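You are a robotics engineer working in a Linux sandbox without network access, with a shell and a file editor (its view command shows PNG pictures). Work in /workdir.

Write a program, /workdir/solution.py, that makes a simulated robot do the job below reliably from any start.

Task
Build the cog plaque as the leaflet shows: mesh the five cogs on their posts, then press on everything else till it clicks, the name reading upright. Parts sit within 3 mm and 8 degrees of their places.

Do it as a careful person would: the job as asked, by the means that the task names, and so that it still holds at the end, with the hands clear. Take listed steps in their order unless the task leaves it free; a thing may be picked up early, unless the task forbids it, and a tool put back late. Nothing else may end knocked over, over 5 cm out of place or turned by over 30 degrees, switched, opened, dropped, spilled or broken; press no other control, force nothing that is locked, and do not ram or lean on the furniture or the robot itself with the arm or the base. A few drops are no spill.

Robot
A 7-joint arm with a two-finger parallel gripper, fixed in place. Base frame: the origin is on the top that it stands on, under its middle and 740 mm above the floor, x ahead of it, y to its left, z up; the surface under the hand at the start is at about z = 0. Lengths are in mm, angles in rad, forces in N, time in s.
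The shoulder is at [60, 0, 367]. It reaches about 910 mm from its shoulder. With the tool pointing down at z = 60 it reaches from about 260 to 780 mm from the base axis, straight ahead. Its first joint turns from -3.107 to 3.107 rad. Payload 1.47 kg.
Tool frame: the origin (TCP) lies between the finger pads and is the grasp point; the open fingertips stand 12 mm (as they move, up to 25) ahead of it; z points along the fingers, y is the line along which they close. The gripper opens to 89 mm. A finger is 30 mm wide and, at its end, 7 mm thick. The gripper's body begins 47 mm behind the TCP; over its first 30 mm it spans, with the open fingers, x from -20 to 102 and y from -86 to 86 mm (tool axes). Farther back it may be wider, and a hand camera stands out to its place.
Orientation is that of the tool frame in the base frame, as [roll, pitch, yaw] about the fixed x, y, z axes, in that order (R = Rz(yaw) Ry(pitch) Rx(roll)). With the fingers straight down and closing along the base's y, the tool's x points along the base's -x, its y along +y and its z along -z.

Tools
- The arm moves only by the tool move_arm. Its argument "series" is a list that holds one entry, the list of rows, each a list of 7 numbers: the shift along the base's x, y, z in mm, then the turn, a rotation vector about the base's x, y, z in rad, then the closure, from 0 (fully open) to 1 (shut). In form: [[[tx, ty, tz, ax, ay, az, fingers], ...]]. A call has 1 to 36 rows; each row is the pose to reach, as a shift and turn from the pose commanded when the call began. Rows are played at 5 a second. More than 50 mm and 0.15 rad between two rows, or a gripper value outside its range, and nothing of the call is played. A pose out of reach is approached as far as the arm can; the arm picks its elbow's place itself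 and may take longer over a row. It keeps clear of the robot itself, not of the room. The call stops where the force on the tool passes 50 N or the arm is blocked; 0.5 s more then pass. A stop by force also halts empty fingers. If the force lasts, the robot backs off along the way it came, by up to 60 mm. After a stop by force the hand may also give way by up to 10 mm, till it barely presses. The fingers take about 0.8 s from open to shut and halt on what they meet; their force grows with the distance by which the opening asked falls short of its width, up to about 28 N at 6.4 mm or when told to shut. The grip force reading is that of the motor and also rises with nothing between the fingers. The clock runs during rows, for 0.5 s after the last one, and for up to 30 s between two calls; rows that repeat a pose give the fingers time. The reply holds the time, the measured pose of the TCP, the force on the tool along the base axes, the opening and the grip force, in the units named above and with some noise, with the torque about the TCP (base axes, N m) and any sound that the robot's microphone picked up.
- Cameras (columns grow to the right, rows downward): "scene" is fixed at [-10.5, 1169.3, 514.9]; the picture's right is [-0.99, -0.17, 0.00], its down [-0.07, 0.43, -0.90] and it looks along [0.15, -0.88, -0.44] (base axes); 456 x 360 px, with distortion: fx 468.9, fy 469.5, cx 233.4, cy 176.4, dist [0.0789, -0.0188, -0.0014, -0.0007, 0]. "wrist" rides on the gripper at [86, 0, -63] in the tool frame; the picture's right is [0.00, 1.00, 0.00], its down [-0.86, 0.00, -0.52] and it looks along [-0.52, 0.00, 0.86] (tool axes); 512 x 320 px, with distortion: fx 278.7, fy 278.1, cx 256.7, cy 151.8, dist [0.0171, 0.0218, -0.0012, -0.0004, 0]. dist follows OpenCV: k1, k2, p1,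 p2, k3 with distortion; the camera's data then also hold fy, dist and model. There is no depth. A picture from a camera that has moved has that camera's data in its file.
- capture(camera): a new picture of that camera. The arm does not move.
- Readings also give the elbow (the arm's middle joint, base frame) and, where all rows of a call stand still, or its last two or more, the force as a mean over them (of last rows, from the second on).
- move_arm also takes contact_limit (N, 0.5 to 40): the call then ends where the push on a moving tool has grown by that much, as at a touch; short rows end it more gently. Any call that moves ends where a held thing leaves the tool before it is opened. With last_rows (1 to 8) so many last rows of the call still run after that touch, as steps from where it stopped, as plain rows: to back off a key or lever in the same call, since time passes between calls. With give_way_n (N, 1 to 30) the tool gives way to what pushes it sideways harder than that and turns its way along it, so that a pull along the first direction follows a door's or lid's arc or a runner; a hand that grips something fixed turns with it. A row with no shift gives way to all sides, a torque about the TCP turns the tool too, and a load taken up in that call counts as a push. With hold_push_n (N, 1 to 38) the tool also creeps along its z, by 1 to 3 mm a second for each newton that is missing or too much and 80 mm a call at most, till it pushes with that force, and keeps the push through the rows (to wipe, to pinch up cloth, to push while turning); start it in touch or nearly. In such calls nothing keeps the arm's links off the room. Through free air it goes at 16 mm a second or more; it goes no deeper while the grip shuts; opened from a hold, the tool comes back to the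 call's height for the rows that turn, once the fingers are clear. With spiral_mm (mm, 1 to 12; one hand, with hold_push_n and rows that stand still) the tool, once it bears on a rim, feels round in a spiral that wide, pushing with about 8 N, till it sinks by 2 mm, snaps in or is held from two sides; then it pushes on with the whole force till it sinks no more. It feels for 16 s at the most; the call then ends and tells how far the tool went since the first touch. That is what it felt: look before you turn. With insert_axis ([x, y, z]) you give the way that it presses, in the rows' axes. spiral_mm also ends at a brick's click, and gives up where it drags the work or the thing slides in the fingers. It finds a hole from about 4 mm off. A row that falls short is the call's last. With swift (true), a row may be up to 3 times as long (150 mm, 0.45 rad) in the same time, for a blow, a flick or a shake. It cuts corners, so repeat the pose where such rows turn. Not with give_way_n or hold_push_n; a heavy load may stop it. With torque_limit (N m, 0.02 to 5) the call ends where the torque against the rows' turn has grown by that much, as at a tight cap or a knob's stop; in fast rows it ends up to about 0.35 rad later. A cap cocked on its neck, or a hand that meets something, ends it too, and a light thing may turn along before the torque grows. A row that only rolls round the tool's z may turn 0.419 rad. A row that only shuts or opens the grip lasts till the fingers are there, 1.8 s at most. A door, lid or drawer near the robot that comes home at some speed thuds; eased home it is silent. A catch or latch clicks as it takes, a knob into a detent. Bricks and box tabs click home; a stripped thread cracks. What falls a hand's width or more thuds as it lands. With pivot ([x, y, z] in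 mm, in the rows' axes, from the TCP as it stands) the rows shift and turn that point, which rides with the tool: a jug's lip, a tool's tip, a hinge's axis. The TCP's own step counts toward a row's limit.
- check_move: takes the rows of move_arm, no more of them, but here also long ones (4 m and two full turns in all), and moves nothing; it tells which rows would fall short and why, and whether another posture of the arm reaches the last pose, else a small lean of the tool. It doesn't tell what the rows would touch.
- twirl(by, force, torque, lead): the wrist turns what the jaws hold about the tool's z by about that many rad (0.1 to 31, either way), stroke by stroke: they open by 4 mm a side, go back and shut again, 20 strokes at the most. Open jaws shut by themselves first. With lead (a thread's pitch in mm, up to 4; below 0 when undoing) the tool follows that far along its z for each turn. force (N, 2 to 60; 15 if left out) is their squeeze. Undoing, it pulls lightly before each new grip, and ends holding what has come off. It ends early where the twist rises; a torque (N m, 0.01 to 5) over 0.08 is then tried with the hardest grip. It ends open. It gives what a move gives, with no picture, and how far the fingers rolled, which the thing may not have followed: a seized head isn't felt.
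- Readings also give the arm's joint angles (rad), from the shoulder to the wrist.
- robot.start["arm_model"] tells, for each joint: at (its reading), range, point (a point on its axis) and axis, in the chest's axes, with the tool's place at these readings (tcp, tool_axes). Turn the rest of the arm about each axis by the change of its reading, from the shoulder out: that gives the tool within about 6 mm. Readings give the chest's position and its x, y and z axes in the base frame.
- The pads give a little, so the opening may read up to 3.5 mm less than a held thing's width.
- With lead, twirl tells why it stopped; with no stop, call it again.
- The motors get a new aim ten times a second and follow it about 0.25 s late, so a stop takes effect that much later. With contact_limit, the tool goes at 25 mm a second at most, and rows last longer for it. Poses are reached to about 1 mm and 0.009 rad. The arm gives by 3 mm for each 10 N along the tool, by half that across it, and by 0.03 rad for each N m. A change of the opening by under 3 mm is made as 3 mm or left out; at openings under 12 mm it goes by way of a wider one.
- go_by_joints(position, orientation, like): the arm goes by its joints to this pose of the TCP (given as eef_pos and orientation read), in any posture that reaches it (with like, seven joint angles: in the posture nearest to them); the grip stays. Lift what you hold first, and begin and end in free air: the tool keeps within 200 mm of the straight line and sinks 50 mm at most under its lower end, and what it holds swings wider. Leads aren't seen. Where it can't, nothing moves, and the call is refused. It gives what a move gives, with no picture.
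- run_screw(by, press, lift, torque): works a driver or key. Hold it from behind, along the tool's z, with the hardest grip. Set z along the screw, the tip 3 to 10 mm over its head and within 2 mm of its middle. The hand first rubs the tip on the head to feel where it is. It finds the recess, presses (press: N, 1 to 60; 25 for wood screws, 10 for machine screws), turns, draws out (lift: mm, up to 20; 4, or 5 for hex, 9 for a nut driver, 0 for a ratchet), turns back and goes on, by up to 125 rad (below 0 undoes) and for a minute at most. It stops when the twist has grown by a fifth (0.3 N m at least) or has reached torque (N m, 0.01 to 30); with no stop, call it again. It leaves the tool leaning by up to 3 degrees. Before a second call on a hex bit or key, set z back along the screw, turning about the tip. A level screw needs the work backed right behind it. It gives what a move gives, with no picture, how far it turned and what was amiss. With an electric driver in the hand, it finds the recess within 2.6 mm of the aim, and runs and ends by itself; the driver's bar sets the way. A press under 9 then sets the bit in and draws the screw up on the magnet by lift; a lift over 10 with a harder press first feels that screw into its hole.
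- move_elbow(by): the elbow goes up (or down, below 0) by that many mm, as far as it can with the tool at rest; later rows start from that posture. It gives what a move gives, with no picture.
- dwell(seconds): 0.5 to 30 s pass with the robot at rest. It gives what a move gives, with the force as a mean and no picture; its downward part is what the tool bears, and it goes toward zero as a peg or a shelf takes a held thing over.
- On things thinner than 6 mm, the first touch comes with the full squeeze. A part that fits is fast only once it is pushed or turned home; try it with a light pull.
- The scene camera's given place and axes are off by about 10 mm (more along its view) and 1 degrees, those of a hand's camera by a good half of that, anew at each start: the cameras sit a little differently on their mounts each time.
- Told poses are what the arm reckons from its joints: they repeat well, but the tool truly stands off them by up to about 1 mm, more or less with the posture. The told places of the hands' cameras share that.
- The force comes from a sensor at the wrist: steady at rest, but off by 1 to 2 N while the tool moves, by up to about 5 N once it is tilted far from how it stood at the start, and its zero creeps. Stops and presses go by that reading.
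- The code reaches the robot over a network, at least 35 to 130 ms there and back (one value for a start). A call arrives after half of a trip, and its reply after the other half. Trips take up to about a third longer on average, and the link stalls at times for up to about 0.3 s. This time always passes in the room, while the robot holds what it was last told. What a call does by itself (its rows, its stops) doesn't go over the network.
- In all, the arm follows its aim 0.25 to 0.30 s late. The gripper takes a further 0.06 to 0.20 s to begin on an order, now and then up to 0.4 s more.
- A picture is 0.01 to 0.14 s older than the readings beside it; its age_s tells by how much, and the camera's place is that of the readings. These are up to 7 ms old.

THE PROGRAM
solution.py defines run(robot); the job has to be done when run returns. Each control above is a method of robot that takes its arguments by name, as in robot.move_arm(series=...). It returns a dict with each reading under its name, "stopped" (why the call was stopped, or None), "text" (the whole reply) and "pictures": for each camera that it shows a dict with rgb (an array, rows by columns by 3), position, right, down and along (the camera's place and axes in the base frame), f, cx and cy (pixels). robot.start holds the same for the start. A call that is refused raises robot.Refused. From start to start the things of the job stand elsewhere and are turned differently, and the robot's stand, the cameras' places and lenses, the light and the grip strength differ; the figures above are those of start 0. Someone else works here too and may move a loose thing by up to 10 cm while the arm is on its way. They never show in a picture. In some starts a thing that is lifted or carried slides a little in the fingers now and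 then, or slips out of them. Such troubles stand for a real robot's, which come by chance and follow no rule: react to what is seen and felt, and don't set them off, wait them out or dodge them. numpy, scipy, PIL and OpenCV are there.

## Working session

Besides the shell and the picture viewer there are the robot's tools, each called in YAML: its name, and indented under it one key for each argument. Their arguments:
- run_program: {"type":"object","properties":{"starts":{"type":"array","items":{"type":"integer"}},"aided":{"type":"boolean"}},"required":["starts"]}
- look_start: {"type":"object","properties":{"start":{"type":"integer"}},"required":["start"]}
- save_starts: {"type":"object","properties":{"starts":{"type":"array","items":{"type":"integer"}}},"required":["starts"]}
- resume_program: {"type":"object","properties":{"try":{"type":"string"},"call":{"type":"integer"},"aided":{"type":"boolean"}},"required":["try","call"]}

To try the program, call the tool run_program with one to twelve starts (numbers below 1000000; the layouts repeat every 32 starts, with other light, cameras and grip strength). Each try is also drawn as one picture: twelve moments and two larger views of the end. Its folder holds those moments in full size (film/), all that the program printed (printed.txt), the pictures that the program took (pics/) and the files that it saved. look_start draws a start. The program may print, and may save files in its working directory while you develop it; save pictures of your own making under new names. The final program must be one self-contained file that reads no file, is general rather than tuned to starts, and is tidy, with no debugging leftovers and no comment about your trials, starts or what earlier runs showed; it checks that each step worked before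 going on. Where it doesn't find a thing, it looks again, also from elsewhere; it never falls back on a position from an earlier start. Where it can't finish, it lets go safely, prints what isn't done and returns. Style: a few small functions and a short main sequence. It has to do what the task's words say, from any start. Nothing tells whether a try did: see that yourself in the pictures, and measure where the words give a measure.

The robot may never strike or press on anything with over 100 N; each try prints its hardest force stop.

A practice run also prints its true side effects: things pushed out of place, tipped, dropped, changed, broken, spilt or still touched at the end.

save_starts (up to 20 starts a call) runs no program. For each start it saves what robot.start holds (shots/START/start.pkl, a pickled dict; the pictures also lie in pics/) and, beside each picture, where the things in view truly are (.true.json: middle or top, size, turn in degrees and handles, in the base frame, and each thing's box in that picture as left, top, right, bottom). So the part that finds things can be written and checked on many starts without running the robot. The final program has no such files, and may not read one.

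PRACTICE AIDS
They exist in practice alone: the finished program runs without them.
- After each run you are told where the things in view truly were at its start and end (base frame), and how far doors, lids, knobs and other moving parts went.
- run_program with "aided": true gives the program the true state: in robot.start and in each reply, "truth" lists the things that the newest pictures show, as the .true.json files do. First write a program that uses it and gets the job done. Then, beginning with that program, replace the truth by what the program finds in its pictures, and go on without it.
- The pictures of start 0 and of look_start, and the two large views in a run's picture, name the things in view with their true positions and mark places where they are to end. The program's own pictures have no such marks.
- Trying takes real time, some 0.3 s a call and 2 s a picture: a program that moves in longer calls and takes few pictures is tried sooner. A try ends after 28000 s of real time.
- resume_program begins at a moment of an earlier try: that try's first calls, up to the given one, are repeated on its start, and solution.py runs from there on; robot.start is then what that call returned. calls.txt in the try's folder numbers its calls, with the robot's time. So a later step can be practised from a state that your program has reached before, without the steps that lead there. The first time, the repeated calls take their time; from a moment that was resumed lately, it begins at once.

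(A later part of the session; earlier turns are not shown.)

```bash
cd /workdir; cat src/50_arm.py src/60_cell.py src/70_find.py
```

```text
# ---------------------------------------------------------------- the arm

FULL_GAP = 88.7
CAMERA = pose([86, 0, -63], Y * -0.544) @ pose(turn=Z * np.pi / 2)


def tip_reach(gap):
    """How far the fingertips stand ahead of the TCP."""
    return np.interp(gap, [0, 15, 24, 36, 53, 71, FULL_GAP], [24.8, 25.2, 25.0, 24.4, 22.4, 18.4, 12.2])


def lattice(xs, ys, zs, radius):
    points = np.stack(np.meshgrid(xs, ys, zs), -1).reshape(-1, 3)
    return np.c_[points, np.full(len(points), radius)]


def hand_balls(gap):
    """The hand as balls (x, y, z, radius) in the tool's frame."""
    tip, side = tip_reach(gap), np.array([-1, 1])
    inner = gap / 2
    return np.vstack([
        lattice(np.linspace(-14, 14, 7), np.outer([inner + 1, inner + 6], side).ravel(), [tip - 1], 1),
        lattice(np.linspace(-11.5, 11.5, 5), side * (inner + 3.5), tip - np.array([5, 11]), 3.5),
        lattice(np.linspace(-12.5, 12.5, 6), side * (inner + 12), [tip - 10], 2),
        lattice([-8, 0, 8], side * (inner + 7), tip - np.array([16, 24, 32, 39]), 7),
        lattice([-7, 7], side * (inner + 9), [tip - 46], 11),
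        lattice([-6, 6], side * (inner + 18), [tip - 60], 15),
        lattice([-6, 6], side * (inner + 27), [tip - 78], 17),
        lattice([-8, 8], [-36, -12, 12, 36], [-61], 16),
        lattice([-10, 10], [-28, 0, 28], [-88, -120], 28),
        lattice([-49], [-18, 0, 18], [-88, -106, -124], 9),
        lattice([48, 64, 78], [0], [0], 9) + np.array([[0, 0, -100, 0], [0, 0, -88, 0], [0, 0, -78, 0]]),
        lattice([90], [-5, 5], [-69], 23),
        lattice([0], [0], [-160, -200, -245], 50)])


def finger_hulls(T, gap):
    """The fingers as sets of corner points, each the hull of some cross-sections (width, from y, to y, z)."""
    tip, inner = tip_reach(gap), gap / 2
    pieces = [[(14, inner, inner + 7, tip + 0.3), (15.5, inner, inner + 7.5, tip - 4), (15.5, inner, inner + 7.5, tip - 38)],
              [(14, inner + 4, inner + 10, tip - 16), (14, inner + 4, inner + 15, tip - 40), (14, inner + 2, inner + 15, tip - 50)],
              [(14, inner + 4, inner + 15, tip - 40), (18, 6, 40 + inner / 3, -62)]]
    return [apply(T, [[x, side * y, z] for wide, *ys, z in piece for x in (-wide, wide) for y in ys])
            for side in (-1, 1) for piece in pieces]


class Chain:
    """The arm's kinematics."""

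    def __init__(self, start):
        model, chest = start["arm_model"], np.array(start["chest position"])
        self.rest = np.array(model["at"])
        self.limits = np.array(model["range"]).T + [[0.06], [-0.06]]
        self.points, self.axes = np.array(model["point"]) + chest, unit(np.array(model["axis"]))
        self.tool = pose(model["tcp"] + chest, Rotation.from_matrix(np.transpose(model["tool_axes"])).as_rotvec())
        self.cross = np.cross(np.eye(3), self.axes[:, None])

    def forward(self, joints):
        """For rows of joint angles: the tool's poses, and the joints' points and axes."""
        angles = (np.atleast_2d(joints) - self.rest)[..., None, None]
        turns = np.eye(3) + np.sin(angles) * self.cross + (1 - np.cos(angles)) * (self.cross @ self.cross)
        T = np.tile(np.eye(4), (len(angles), 1, 1))
        points, axes = np.empty((2, len(angles), 7, 3))
        for j in range(7):
            points[:, j] = T[:, :3, :3] @ self.points[j] + T[:, :3, 3]
            axes[:, j] = T[:, :3, :3] @ self.axes[j]
            T[:, :3, :3] = T[:, :3, :3] @ turns[:, j]
            T[:, :3, 3] = points[:, j] - T[:, :3, :3] @ self.points[j]
        return T @ self.tool, points, axes

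    def solve(self, target, seeds=None):
        """The elbow-up postures that reach a pose."""
        if seeds is None:
            out = target[:3, 3] - 200 * target[:3, 2] - self.points[0]
            if np.linalg.norm(out) > 740:
                return np.zeros((0, 7))
            seeds = [[np.arctan2(out[1], out[0]), 0.3, 0, 1.9, twist, bend, 0]
                     for twist, bend in ((0, 1), (1.4, 1), (-1.4, 1), (2.6, 0.7), (-2.6, 0.7), (0, -0.6), (2.6, -0.6), (-2.6, -0.6))]
        joints = np.array(seeds, float).reshape(-1, 7)
        for _ in range(30):
            T, points, axes = self.forward(joints)
            error = np.c_[(target[:3, 3] - T[:, :3, 3]) / 300, turn_of(target @ inv(T))]
            if abs(error).max() < 3e-4:
                break
            J = np.concatenate([np.cross(axes, T[:, None, :3, 3] - points) / 300, axes], 2)
            J[:, 2] = 0
            step = (J @ np.linalg.solve(J.transpose(0, 2, 1) @ J + 5e-4 * np.eye(6), error[..., None]))[..., 0]
            joints += step / np.maximum(1, abs(step[:, :6]).max(1) / 0.5)[:, None]
            joints[:, :6] = np.clip(joints[:, :6], *self.limits[:, :6])
        joints[:, 6] = wrap(joints[:, 6])
        return joints[(abs(error).max(1) < 2e-3) & (abs(joints[:, 6]) < self.limits[1, 6])]

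    def balls(self, joints):
        """For rows of joint angles: the forearm and the wrist as balls."""
        T, points, axes = self.forward(joints)
        wrist, ahead, across = points[:, 5], axes[:, 4], axes[:, 5]
        flange = T[:, :3, 3] - 245 * T[:, :3, 2]
        centres = ([wrist + across * k for k in (-35, 0, 35)] + [(wrist + flange) / 2]
                   + [wrist - ahead * k for k in (70, 140, 210, 280, 340)] + [points[:, 3]])
        radii = [52, 52, 52, 52, 62, 62, 58, 58, 62, 70]
        return np.concatenate([np.stack(centres, 1), np.broadcast_to(np.c_[radii], (len(T), len(radii), 1))], 2)


class Arm:
    """The robot's controls, with the latest readings."""

    def __init__(self, robot):
        self.robot, self.chain = robot, Chain(robot.start)
        self.mount, self.closure, self.clicks = np.eye(4), 0.0, 0
        self.read(robot.start)

    def read(self, reply):
        self.pose = pose(reply["eef_pos"], Rotation.from_euler("xyz", reply["orientation"]).as_rotvec())
        self.joints = np.array(reply["joint angles"])
        self.gap = reply["finger_gap"]
        self.force = np.array(reply.get("mean force", reply["contact_force"]))
        self.clicks += any(line.startswith("heard") and ("snap" in line or "click" in line) for line in reply["text"].split("\n"))
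        self.reply = reply
        return reply["stopped"]

    def play(self, poses, **options):
        """Go through some poses, five a second. Returns why the move was stopped, or None."""
        rows = [[*map(float, np.r_[T[:3, 3] - self.pose[:3, 3], turn_of(T @ inv(self.pose))]), self.closure] for T in poses]
        return self.read(self.robot.move_arm(series=[rows], **options))

    def line(self, target, step=25, rest=0, **options):
        """Go straight to a pose."""
        at, turn = target[:3, 3], turn_of(target @ inv(self.pose))
        count = int(np.clip(np.ceil(max(np.linalg.norm(at - self.pose[:3, 3]) / step, np.linalg.norm(turn) / 0.13)), 1, 34))
        poses = [pose(place, turn * share) @ pose(turn=turn_of(self.pose))
                 for place, share in zip(np.linspace(self.pose[:3, 3], at, count + 1), np.linspace(0, 1, count + 1))]
        return self.play(poses[1:] + poses[-1:] * rest, **options)

    def swing(self, joints, target):
        """Go to a pose by the joints; where that is refused, take the same way in rows."""
        angles = Rotation.from_matrix(target[:3, :3]).as_euler("xyz")
        try:
            return self.read(self.robot.go_by_joints(position=target[:3, 3].tolist(), orientation=angles.tolist(),
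                                                     like=joints.tolist()))
        except self.robot.Refused:
            log("refused", self.joints, joints)
            poses = self.chain.forward(np.linspace(self.joints, joints, 300))[0]
            steps = np.maximum(np.linalg.norm(np.diff(poses[:, :3, 3], axis=0), axis=1) / 30,
                               np.linalg.norm(turn_of(poses[1:] @ inv(poses[:-1])), axis=1) / 0.11)
            rows = [*poses[1:][np.diff(np.r_[0, np.cumsum(steps)] // 1) > 0], target]
            return next(filter(None, (self.play(rows[k:k + 20]) for k in range(0, len(rows), 20))), None)

    def fingers(self, gap):
        self.closure = float(np.clip(1 - gap / FULL_GAP, 0, 1))
        self.line(self.pose)

    def shot(self):
        """A picture from the hand at rest. The camera's place is taken from the tool's, so that the two agree."""
        self.read(self.robot.dwell(seconds=0.5))
        picture = self.robot.capture(camera="wrist")["pictures"]["wrist"]
        return Shot({**picture, "position": apply(self.pose, CAMERA[:3, 3])}, self.mount)


# ---------------------------------------------------------------- moving about the workplace

YAWS = rad(np.arange(0, 360, 15))


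class Cell:
    """The arm and what is known of the things around it."""

    def __init__(self, robot):
        self.arm = Arm(robot)
        self.plaque = self.mat = self.sheet = None
        self.loose, self.fitted = [], []
        self.held = self.grip = None
        self.white = np.ones(3, np.float32)

    def lay_out(self, plaque):
        self.plaque, self.mat = plaque, shifted(plaque, -Z * PLAQUE_TOP)

    def screens(self):
        """The tall things that block the view."""
        wide = Block(sheet_pose(self.mat, 0, 150), np.add(SHEET_HALF, (100, 0)), -120, 0, margin=10)
        return STAND + [wide if self.sheet is None else Block(self.sheet, SHEET_HALF, -120, 0, margin=10)]

    def floor(self, rim=0.0):
        """The table, the mat with its rail, and the plaque, each so much wider."""
        return [Block(self.mat, (2000, 2000), -100, 0), Block(self.mat, MAT_HALF, -10, MAT_TOP, rim),
                Block(self.mat @ pose(X * RAIL_AT), (13, 110), 0, RAIL_TOP, rim), Block(self.plaque, PLAQUE_HALF, -20, 0, rim)]

    def walls(self):
        """The tall things and the bounds of the work space."""
        return self.screens() + [Block(self.mat @ pose(Y * 820), (2000, 500), 0, 2000),
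                                 Block(self.mat @ pose(Y * 680), (2000, 500), 480, 2000),
                                 Block(self.mat @ pose(X * 1130), (500, 2000), 0, 2000)]

    def assembly(self):
        """The posts and what has been fitted."""
        blocks = [rod(self.plaque @ pose([*kind.post, 0]), radius, 0, high, 0.5)
                  for kind in COGS for radius, high in ((7, COG_SEAT), (3, POST_TOP))]
        blocks += [rod(self.plaque @ pose([*at, 0]), 2, 0, 7) for at in PEGS]
        return blocks + [block for part in self.fitted for block in part.kind.blocks(self.plaque @ part.pose, 0.7)]

    def obstacles(self, but=None):
        loose = [block for part in self.loose if part is not but for block in part.kind.blocks(part.pose, 2)]
        return self.floor(2.5) + self.walls() + self.assembly() + loose

    def load(self, gap=None):
        """The hand and what it holds, as balls."""
        balls = hand_balls(self.arm.gap if gap is None else gap)
        return balls if self.held is None else np.vstack([balls, carried(self.held.pose, self.held.kind.balls())])

    def posture(self, poses, blocks, spare=0):
        """Joint angles for the first of some nearby poses, from which the arm follows them all with room to spare."""
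        chain = self.arm.chain
        options = chain.solve(poses[0])
        for joints in sorted(options, key=self.strain):
            track = [joints]
            for T in poses[1:]:
                track += list(chain.solve(T, track[-1]))
            if len(track) == len(poses) and abs(np.diff(track + track[-1:], axis=0)).max() < 1.0:
                if clearance(chain.balls(track), blocks).min() > spare and clearance(chain.balls(track)[:, :4], STAND).min() > 10:
                    return joints
        return None

    def strain(self, joints):
        """How awkward a posture is, and how far off."""
        awkward = 4 * (joints[5] < 0) + 8 * max(0.25 - abs(joints[5]), 0) + max(abs(joints[4]) - 1.5, 0)
        return awkward + 0.3 * abs(joints - self.arm.joints).sum()

    def waypoints(self, start, goal):
        """Postures above the start, high over the mat, and above the goal."""
        chain = self.arm.chain

        def raised(joints):
            T = chain.forward(joints)[0][0]
            out, ahead = unit((T[:3, 3] - chain.points[0]) * [1, 1, 0]), self.mat[:3, 1]
            steps = [Z * 50, Z * 120, Z * 200, Z * 60 - out * 50, Z * 120 - out * 80, Z * 120 + out * 80, Z * 200 + out * 100,
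                     Z * 15 - ahead * 70, Z * 70 - ahead * 130, Z * 40 + ahead * 80]
            return [tuple(q) for step in steps for q in chain.solve(shifted(T, step), joints)]

        over = [(*q[:6], roll) for x in (-150, 150) for q in chain.solve(hand_pose(apply(self.mat, [x, -40, 230]), 0))[:1]
                for roll in np.linspace(start[6], goal[6], 3)]
        return raised(start), over, raised(goal)

    def route(self, goal):
        """The quickest postures that lead to the goal with room all the way, but for what its two ends lack."""
        chain, blocks, load, start = self.arm.chain, self.obstacles(), self.load(), self.arm.joints
        things = [block for block in blocks if block is not COLUMN]
        wanted = np.c_[[22] * len(blocks) + [6] * len(things)]

        def room_along(track):
            poses = chain.forward(track)[0]
            return poses[:, :3, 3], np.vstack([rooms(carried(poses, load), blocks), rooms(chain.balls(track), things)])

        @cache
        def leeway(a, b):
            """The least share of the wanted room on the way between two postures."""
            places, room = room_along(np.linspace(a, b, int(abs(np.subtract(b, a)).max() / 0.04) + 3))
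            excused = (tight[:, None] + 0.1 * np.linalg.norm(places[:, None] - ends, axis=2) - 1.5).min(2)
            return np.where(room > excused, 1, room / wanted).min()

        ends, tight = room_along([start, goal])
        if leeway(tuple(start), tuple(goal)) >= 1:
            return [goal]
        ways = [[tuple(start), *filter(None, stops), tuple(goal)]
                for stops in product(*([()] + some for some in self.waypoints(start, goal)))]
        ways.sort(key=lambda way: (abs(np.diff(way, axis=0)).max(1) + 0.8).sum())
        for least, way in product((1, 0.4), ways):
            if all(leeway(a, b) >= least for a, b in zip(way, way[1:])):
                return np.array(way[1:])
        raise Trouble("there is no free way")

    def travel(self, target, goal):
        """Bring the hand to a pose, in the given posture."""
        arm, start = self.arm, self.arm.joints
        for stop in self.route(goal):
            for joints in np.linspace(start, stop, int(abs(stop - start)[:6].max() / 1.3) + 2)[1:]:
                stopped = arm.swing(joints, target if np.allclose(joints, goal) else arm.chain.forward(joints)[0][0])
                if stopped:
                    raise Trouble(f"the move was stopped: {stopped}")
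            start = stop

    def photo(self, masked=True):
        """A picture from the hand, in balanced colours and with the fingers and the tall things marked as hidden."""
        shot = self.arm.shot()
        shot.rgb *= self.white
        hide(shot, finger_hulls(self.arm.pose, self.arm.gap))
        if masked:
            hide(shot, [block.skin() for block in self.screens()], 3)
        return shot

    def look(self, point, distance, yaw=None, slant=0.0, aside=0.0, masked=True):
        """A picture of a point: from about this far, with the camera's side facing about this way, slant off the plumb."""
        yaw = yaw_of(self.arm.pose) if yaw is None else yaw
        wishes = sorted((abs(turn) + 2.5 * abs(lean - slant) + farther / 80, turn, lean, farther)
                        for turn in wrap(YAWS) for lean in slant + rad([0, 16, -14, 32]) for farther in (0, 50, -40)
                        if farther >= 0 or distance > 250)
        blocks, load = self.obstacles(), self.load()
        for _, turn, lean, farther in wishes:
            T = hand_pose((0, 0, 0), yaw + turn, 0.544 - lean)
            eye = apply(T @ CAMERA, [0, 0, 0])
            T = shifted(T, point - apply(T @ CAMERA, [aside, -0.08 * distance, distance + farther]))
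            sight = np.c_[np.linspace(point + Z * 25, eye + T[:3, 3], 12), np.zeros(12)]
            if clearance(carried(T, load), blocks) < 15 or clearance(sight, self.screens()) < -3:
                continue
            joints = self.posture([T], blocks, 8)
            if joints is not None:
                try:
                    self.travel(T, joints)
                except Trouble:
                    continue
                return self.photo(masked)
        raise Trouble("there is no place to look from")


# ---------------------------------------------------------------- finding things

SPOTS = [(-30, -170), (-250, -170), (-330, -30), (-260, 90), (40, 90), (250, 100), (400, 100), (380, -40), (220, -60)]


def facing_away(plaque):
    """The plaque's outline fits both ways round; the robot stands on the reader's side."""
    return plaque @ pose(turn=Z * np.pi * (inv(plaque)[1, 3] > 0))


def get_bearings(cell):
    """Find the plaque, calibrate the hand's camera on it, and find the leaflet."""
    arm = cell.arm
    cell.lay_out(facing_away(find_plaque(Shot(arm.robot.start["pictures"]["scene"]), (150, 0, PLAQUE_TOP), 750, 5)[0]))
    arm.fingers(14)
    shot = cell.look(apply(cell.plaque, [0, -40, 0]), 350, yaw_of(cell.plaque) + np.pi / 2)
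    plaque, score = find_plaque(shot, cell.plaque[:3, 3], 330, 2.5)
    if score < 0.5:
        raise Trouble("the plaque is not found")
    cell.lay_out(facing_away(plaque))
    ahead = yaw_of(cell.plaque) + np.pi / 2
    arm.fingers(FULL_GAP)
    shots = [cell.look(plaque[:3, 3], distance, ahead + rad(turn), rad(slant), aside)
             for distance, turn, slant, aside in ((230, 0, 0, 75), (230, 0, 0, -75), (200, 0, 31, 0),
                                                  (220, 90, 25, 0), (220, -90, 25, 0), (210, -160, 31, 0))]
    arm.mount, plaque = calibrate(shots, cell.plaque)
    cell.lay_out(plaque)
    paper = np.vstack([shot.flatten(plaque @ pose([-70, -45, 0]), (18, 20), 2)[0].reshape(-1, 3) for shot in shots])
    cell.white = (PAPER / np.median(paper / paper[:, 1:2], axis=0)).astype(np.float32)
    for x, turn in ((0, -160), (60, -120), (-60, 0)):
        shot = cell.look(apply(cell.mat, [x, 145, 20]), 400, ahead + rad(turn), rad(25), masked=False)
        sheet, score = find_sheet(shot, cell.mat)
        if score > 0.62:
            cell.sheet = sheet
            break


def search(cell, shot, kinds, around, half):
    """The parts that a picture shows near a point, other than the known ones, as (score, part)."""
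    plane = pose([around[0], around[1], cell.mat[2, 3] + 13])
    found = []
    for kind, spot in sightings(shot, plane, (half, half), kinds):
        known = [part for part in cell.loose + [part for _, part in found] if part.kind is not kind]
        if not any(part.covers(spot, 2) for part in known):
            score, T = recognise(kind, [shot], spot, cell.floor())
            part = Part(kind, T)
            if score > 0.75 * kind.least and not any(other.covers(part.middle, 4) for other in known):
                found.append((score, part))
    return found


def missing(cell):
    have = [part.kind for part in cell.loose + cell.fitted]
    return [kind for kind in KINDS if have.count(kind) < kind.count]


def take_in(cell, shots, scores):
    """Add the parts that some pictures show to the loose ones, keeping the best sighting of each."""
    for shot in shots:
        hide(shot, [block.skin() for block in cell.assembly()], 2)
    for kind in KINDS:
        found = [(scores.get(part, 9), part) for part in cell.loose if part.kind is kind]
        wanted = kind.count - sum(part.kind is kind for part in cell.fitted)
        for shot in shots if wanted else []:
            ahead = shot.pose[:3, 2]
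            found += search(cell, shot, [kind], shot.eye - ahead * shot.eye[2] / ahead[2], 300)
        best = []
        for score, part in sorted(found, key=lambda both: -both[0]):
            if len(best) < wanted and not any(other.covers(part.middle, 6) for other in best):
                best.append(part)
                scores[part] = score
        cell.loose = [part for part in cell.loose if part.kind is not kind] + best


def survey(cell):
    """Look over the whole work place for the loose parts."""
    cell.arm.fingers(14)
    shots = [cell.look(apply(cell.mat, [x, y, 10]), 320) for x, y in SPOTS]
    cell.loose = []
    take_in(cell, shots, {})
```

```bash
cd /workdir; cat src/72_locate.py src/75_plan.py
```

```text
def face(shots, T, points):
    """The brightness that some pictures show at points of a part: one array for each picture, NaN where hidden."""
    pixels = [shot.project(apply(T, points)) for shot in shots]
    return np.array([np.where(shot.sees(at), np.log(sample(shot.rgb, at).mean(2) + 10), np.nan) for shot, at in zip(shots, pixels)])


def rays(angles, radii, height, aside=0.0):
    return heading(angles)[:, None] * radii[:, None] + heading(angles + np.pi / 2)[:, None] * aside + Z * height


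def long_hand(shots, T):
    """The turn about the dial's axis that brings its y along the long hand, which points at an hour mark."""
    angles = rad(np.arange(0, 360, 2))
    hands, marks = (np.nanmean(face(shots, T, rays(angles, np.arange(low, high, 0.5), 10)), axis=(0, 2))
                    for low, high in ((6.5, 9.6), (11, 13.1)))
    hands, marks = (np.nan_to_num(np.nanmedian(light) - light) for light in (hands, marks))
    hands, marks = (dark - ndimage.median_filter(dark, 21, mode="wrap") for dark in (hands, marks))
    hand = angles[np.argmax(ndimage.gaussian_filter1d(hands, 1.5, mode="wrap"))]
    return hand + wrap(np.angle(marks @ np.exp(12j * angles)) / 12 - hand, np.pi / 6) - np.pi / 2


def underline(shots, T):
    """The turn about the name plate's axis that brings the even, bright bar under the name."""
    lines = np.stack(np.broadcast_arrays(np.linspace(-19, 19, 39), np.array([-7, 7.0])[:, None], 10.0), -1)
    below, above = np.nanmean(np.nanpercentile(face(shots, T, lines), 30, axis=2), axis=0)
    return np.pi * (above > below)


def crank_peg(shots, T):
    """The turn about the brass cog's axis that brings its x to the peg: on a spoke in line with a tooth, and uneven along it."""
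    angles, radii = np.arange(BRASS.teeth) * 2 * np.pi / BRASS.teeth, np.arange(17, 26.6, 0.5)
    spokes = [(angles[:, None] + np.arange(6) * np.pi / 3 + off).ravel() for off in (0, 0.22)]
    on, off = (face(shots, T, rays(turns, np.arange(13, 21.0), 6)) for turns in spokes)
    bright = np.nanmean(abs(np.nanmean(on - off, axis=2)).reshape(len(shots), -1, 6), axis=(0, 2))
    pair = np.argsort(-np.nan_to_num(bright))[0] % 11 + np.array([0, 11])
    along = np.concatenate([face(shots, T, rays(angles[pair], radii, 6, aside)) for aside in (-1.5, 0, 1.5)])
    uneven = np.nanmean(abs(np.diff(along[..., ::2], 2, axis=2)), axis=(0, 2))
    return angles[pair[np.argmax(np.nan_to_num(uneven))]]


def foot_first(shots, T):
    """The knob's pose, turned end for end if the pictures show its dark bore at the other end."""
    middle = pose(KNOB.shape.middle)
    ends = [T, T @ middle @ pose(turn=X * np.pi) @ inv(middle)]
    votes = np.zeros(2)
    for (k, end), shot in product(enumerate(ends), shots):
        inner, rim = (face([shot], end, rays(YAWS, radii, 0)) for radii in (np.arange(0.5, 3, 0.5), np.array([4.0, 4.5])))
        square = unit(end[:3, 3] - shot.eye) @ end[:3, 2]
        if square > 0.25 and not np.isnan(rim).any():
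            log("bore", k, round(square, 2), round(np.percentile(rim, 35) - np.percentile(inner, 25), 2))
            votes[k] += square ** 2 * (np.percentile(rim, 35) - np.percentile(inner, 25) - 0.15)
    return ends[np.argmax(votes)]


def oriented(kind, shots, T):
    """A part's pose, turned to its print or its peg."""
    read = {DIAL: long_hand, NAME: underline, BRASS: crank_peg}.get(kind)
    return T if read is None else T @ pose(turn=Z * read(shots, T))


def bedded(kind, shots, T, floor):
    """A part's pose, fitted anew to the way of resting on the floor that suits the pictures; as it is, if none does."""
    middle, tilt = apply(T, kind.shape.middle), np.arccos(np.clip(T[2, 2], -1, 1))
    fits = [(agreement(kind, shots, T) - 0.13, T)]
    for rest in (rest for rest in rad(kind.rests) if abs(rest - tilt) < rad(38)):
        level = laid(kind, pose(middle, unit(np.cross(Z, T[:3, 2])) * (rest - tilt)) @ pose(-middle) @ T, floor)
        for guess in [level] + leanings(kind, level, floor):
            slack = 0.001 if np.allclose(guess[:3, 2], level[:3, 2]) else 0.03
            fit = refine(kind, shots, guess, [3, 3, 0.1 + 20 * slack, slack, slack, 0.2], 2.5)
            fits.append((agreement(kind, shots, fit) - slack, fit))
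    log("bedded", [(round(float(score), 2), tilt_deg(fit)) for score, fit in fits])
    return max(fits, key=lambda both: both[0])[1]


def top_view(cell, spot):
    return cell.look(spot, 175, np.arctan2(spot[1], spot[0] - 60), rad(12))


def side_view(cell, spot):
    return cell.look(spot, 160, yaw_of(cell.arm.pose) + np.copysign(1.2, cell.arm.joints[6]), rad(42))


def examine(cell, part):
    """Measure a loose part from two sides. Returns whether it is still about there; if not, it is forgotten."""
    kind = part.kind
    cell.loose.remove(part)
    shots = [top_view(cell, part.middle)]
    score, T = recognise(kind, shots, part.middle, cell.floor())
    found = [(score, Part(kind, T))] if score > 0.75 * kind.least else []
    if score < kind.least + 0.1:
        hide(shots[0], [block.skin() for block in cell.assembly()], 2)
        found += search(cell, shots[0], [kind], part.middle, 130)
    found = [(score - np.linalg.norm(seen.middle - part.middle) / 150, seen) for score, seen in found
             if not any(other.covers(seen.middle, 4) for other in cell.loose)]
    if not found:
        return False
    spot = max(found, key=lambda both: both[0])[1].middle
    shots.append(side_view(cell, spot))
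    score, T = recognise(kind, shots, spot, cell.floor())
    log("examine", shots[0].n, [round(agreement(kind, [shot], T), 2) for shot in shots], "tilt", tilt_deg(T))
    if min(agreement(kind, [shot], T) for shot in shots) < 0.7 * kind.least:
        return False
    if kind is KNOB:
        T = foot_first(shots + [cell.look(spot, 160, np.arctan2(y, x), rad(45)) for x, y in (T[:2, 2], -T[:2, 2])], T)
    T = refine(kind, shots, T, [3, 3, 3, 0.15, 0.15, 0.2], 1.5)
    part.pose = oriented(kind, shots, bedded(kind, shots, T, cell.floor()))
    cell.loose.append(part)
    return True


def locate(cell, kind):
    """A loose part of a kind, freshly measured: the least troublesome and most upright one."""
    for looked in range(3):
        if looked:
            survey(cell)
        for part in sorted((part for part in cell.loose if part.kind is kind), key=lambda part: part.setbacks - part.pose[2, 2] / 3):
            if examine(cell, part):
                return part
    raise Trouble(f"no {kind.name} is found")


def plaque_is_steady(cell, shot):
    """Whether a picture shows some of the plaque's marks, and shows them where they are thought to be."""
    places, pixels = find_marks(shot, cell.plaque, 3)
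    points = apply(cell.plaque, places)
    off = np.linalg.norm(shot.project(points) - pixels, axis=1) * [shot.grain(point) for point in points]
    log("marks", off)
    return len(off) >= 2 and np.median(off) < 1.9


def find_plaque_again(cell):
    for turn in rad([90, 0, 180]):
        shot = cell.look(cell.plaque[:3, 3], 260, yaw_of(cell.plaque) + turn)
        seen = fit_plaque(shot, cell.plaque)
        if seen is None:
            seen = fit_plaque(shot, facing_away(find_plaque(shot, cell.plaque[:3, 3], 300, 2)[0]), (5, 4, 2))
        if seen is not None:
            log("plaque again", v6(inv(cell.plaque) @ seen))
            cell.plaque = shifted(seen, Z * (cell.plaque[2, 3] - seen[2, 3]))
            return
    raise Trouble("the plaque is not seen")

# ---------------------------------------------------------------- planning grips and landings

APPROACH, LIFT, HOVER = 35, 35, 14


@dataclass(eq=False)
class Seat:
    """Where a part belongs: its pose on the plaque, the turns it may have there, and how high above it first touches."""
    kind: Kind
    pose: np.ndarray
    turns: np.ndarray
    rise: float
    left: float = 0.0       # how far above its place the hand may leave it
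    lean: float = 0.0       # how far it may lean as it goes in, to keep a level hand off the table


@dataclass(eq=False)
class Grip:
    pose: np.ndarray        # the tool's, in the part's frame
    width: float
    opening: float
    cost: float
    key: tuple              # the same for grips that differ only by a turn about the part's axis
    firm: bool = True       # whether the pads set the part square


def pad_places(kind, pitch, direct):
    """Poses of the tool on a part at one pitch, with how well the pads hold it, best first."""
    width, low, high = kind.band
    tip, turn = tip_reach(width), hand_pose(Z * (low + high) / 2, 0, pitch)
    places = np.array([turn @ pose([-across, 0, deep - tip]) for across in (0, -5, 5, -9, 9, -12, 12) for deep in np.arange(0, 13, 0.5)])
    line = carried(inv(places), lattice([0], [0], np.linspace(low, high, 8), 0))
    inside = np.minimum(tip - line[..., 2], 15 - abs(line[..., 0]))
    lowest = carried(places, lattice([-15, 15], [0], [tip], 0))[..., 2].min(1)
    cost = -np.clip(inside, 0, 4).mean(1) + 0.02 * abs(line[..., 0].mean(1)) - 0.02 * inside.mean(1)
    good = (inside.max(1) > 2.2) & ((lowest >= kind.free) | (not direct and not kind.teeth))
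    order = np.argsort(cost)
    return places[order[good[order]]], cost[order[good[order]]]


def roomy(part, poses, width, blocks):
    """Of some tool poses that differ only by a shift, the first that the open hand can enter: its number, the opening
    and a cost for lean, lack of room and earlier misses. None if there is none."""
    lean, roll = np.arccos(-np.clip(poses[0, 2, 2], -1, 1)), abs(poses[0, 2, 1])
    for spare in (12, 6) if lean < rad(52) and roll < 0.44 else ():
        balls = hand_balls(width + spare)
        for k in np.flatnonzero(clearance(carried(poses, balls), blocks) > -0.2)[:1]:
            room = clearance(carried([poses[k] @ pose(-Z * back) for back in (3, 8, 20, 40)], balls), blocks)
            if room[1:].min() > 0:
                misses = sum(3 * np.exp(-np.linalg.norm(turn_of(miss @ inv(poses[k]))) / 0.3) for miss in part.misses)
                return k, width + spare, 1.5 * lean + 2 * roll + 0.1 * (12 - spare) - 0.4 * min(room[0], 3) + misses
    return None


def firm_grips(part, blocks, direct):
    """The ways to take a part square across its axis; direct ones leave its foot free."""
    kind, down = part.kind, -part.pose[2, :3]
    tilt = np.arccos(np.clip(part.pose[2, 2], -1, 1))
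    turns = np.array([0, np.pi]) if kind is NAME else np.arctan2(down[1], down[0]) + YAWS
    pitches = rad([0, 15, -15, 30, -30, 45, 66, 74, 78, 84]) if direct else np.add.outer([tilt, -tilt], rad([0, 15, -15, 30]))
    blocks = blocks + kind.blocks(part.pose, 1)[:kind is BRASS]
    for pitch in pitches.ravel():
        places, costs = pad_places(kind, pitch, direct)
        for turn in (pose(turn=Z * angle) for angle in turns if len(places)):
            if found := roomy(part, part.pose @ turn @ places, kind.band[0], blocks):
                k, opening, cost = found
                yield Grip(turn @ places[k], kind.band[0], opening, cost + costs[k], (pitch, costs[k]))


def loose_grips(part, blocks, yaw):
    """The ways to take a part from above in any direction, which serve to move it out of a tight spot."""
    points = apply(part.pose, part.kind.shape.skin)
    offsets = np.array(sorted(product(np.arange(-12, 13, 2), (5.5, 4, 2.5)), key=lambda both: abs(both[0]) / 4 - both[1]))
    for turn, tilt, roll in product(rad(np.arange(0, 360, 7.5)), rad([0, 20, -20, 40]), rad([0, 11, -11])):
        T = hand_pose(part.middle, yaw + turn, tilt) @ pose(turn=X * roll)
        local = apply(inv(T), points)
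        left, right = (local[side > side.max() - 0.7].mean(0) for side in (local[:, 1], -local[:, 1]))
        width, skew = np.ptp(local[:, 1]), np.arccos(unit(left - right)[1])
        poses = np.array([T @ pose((left + right) / 2 + [across, 0, deep - tip_reach(width)]) for across, deep in offsets])
        if found := skew < 0.6 and width < FULL_GAP - 12 and roomy(part, poses, width, blocks):
            k, opening, cost = found
            cost += 3 * skew + abs(offsets[k, 0]) / 8 - offsets[k, 1] / 2
            yield Grip(inv(part.pose) @ poses[k], width, opening, cost, (turn, tilt, roll), False)


def landing(cell, held, gap, ends, above, blocks):
    """Of some end poses for a frame in the hand, the one that the arm reaches best, with the joints above it; or None."""
    tools = np.array(ends) @ inv(held)
    ups = np.array([pose(Z * up) for up in np.linspace(0, above, 5)])[:, None]
    room = clearance(carried(ups @ tools, hand_balls(gap)), blocks).min(0)
    outward = np.arctan2(tools[:, 1, 3], tools[:, 0, 3] - 60)
    cost = -np.minimum(room, 4) + 0.6 * abs(wrap(np.arctan2(tools[:, 1, 0] + tools[:, 1, 2], tools[:, 0, 0] + tools[:, 0, 2]) - outward))
    best = []
    for k in np.argsort(cost):
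        joints = cell.posture([ups[-1, 0] @ tools[k], tools[k]], blocks) if room[k] > 0 else None
        if joints is not None:
            best.append((cost[k] + cell.strain(joints), ends[k], joints))
            if len(best) > 2:
                break
    return min(best, key=lambda option: option[0])[1:] if best else None


def seat_landing(cell, held, seat, but=None):
    fingers = inv(held.pose)[:3, 2]
    lean = pose(turn=unit(np.cross(Z, fingers)) * np.clip(np.arccos(-fingers[2]) - rad(67), 0, seat.lean))
    ends = [cell.plaque @ seat.pose @ pose(Z * seat.left, Z * turn) @ lean for turn in seat.turns]
    return landing(cell, held.pose, held.kind.band[0] + 6, ends, seat.rise - seat.left + HOVER, cell.obstacles(but))


def rest_landing(cell, held, grip, but=None):
    """A free, flat spot at which the part can be set down, upright if it can be done and else lying."""
    kind, blocks, fingers = held.kind, cell.obstacles(but), inv(held.pose)[:3, 2]
    spots = apply(cell.mat, [[x, y, MAT_TOP] for x in (-300, -260, -220, -190, 190, 220, 260) for y in range(-80, 81, 40)])
    room = clearance(np.c_[spots + Z * 10, np.full(len(spots), kind.shape.size + 15)][:, None], blocks[2:])
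    order = np.argsort(abs(np.hypot(spots[:, 0] - 60, spots[:, 1]) - 470) / 20 - room)
    stands, lies = kind is not PIN and (grip.firm or fingers[2] < -0.7), max(kind.rests) > 0
    for tilt in [0] * bool(stands) + [rad(90)] * lies:
        for spot in [spots[k] for k in order[:4] if room[k] > 0]:
            if tilt:
                outward, roll = np.arctan2(spot[1], spot[0] - 60), pose(turn=-Z * np.arctan2(fingers[1], fingers[0]))
                ends = [resting(kind, spot, outward + turn, tilt, blocks[:2]) @ roll for turn in rad(np.arange(-75, 76, 25))]
            else:
                ends = [pose(spot, Z * turn) for turn in YAWS]
            if found := landing(cell, held.pose, grip.width + 6, [shifted(end, Z * 0.5) for end in ends], 30, blocks):
                return found
    return None


def choose_grip(cell, part, seat):
    """A grip with which a part can go straight to its seat, or else to a better resting place; the joints before it; which."""
    blocks = cell.obstacles(but=part)
    for grips, direct in ((firm_grips(part, blocks, True), True), (firm_grips(part, blocks, False), False),
                          (loose_grips(part, blocks, yaw_of(cell.mat)), False)):
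        lands, options = {}, []
        for grip in sorted(grips, key=lambda grip: grip.cost):
            T, held = part.pose @ grip.pose, Part(part.kind, inv(grip.pose))
            if options and grip.cost > min(option[0] for option in options) or len(options) > 5:
                break
            key = grip if direct and len(seat.turns) == 1 else grip.key
            joints = cell.posture([T @ pose(-Z * APPROACH), T, shifted(T, Z * LIFT)], blocks) if lands.get(key, True) else None
            if joints is None:
                continue
            if key not in lands:
                lands[key] = seat_landing(cell, held, seat, part) if direct else rest_landing(cell, held, grip, part)
            if lands[key]:
                options.append((grip.cost + 0.5 * cell.strain(joints), grip, joints, direct))
        if options:
            return min(options, key=lambda option: option[0])[1:]
    raise Trouble(f"the {part.kind.name} cannot be gripped")
```

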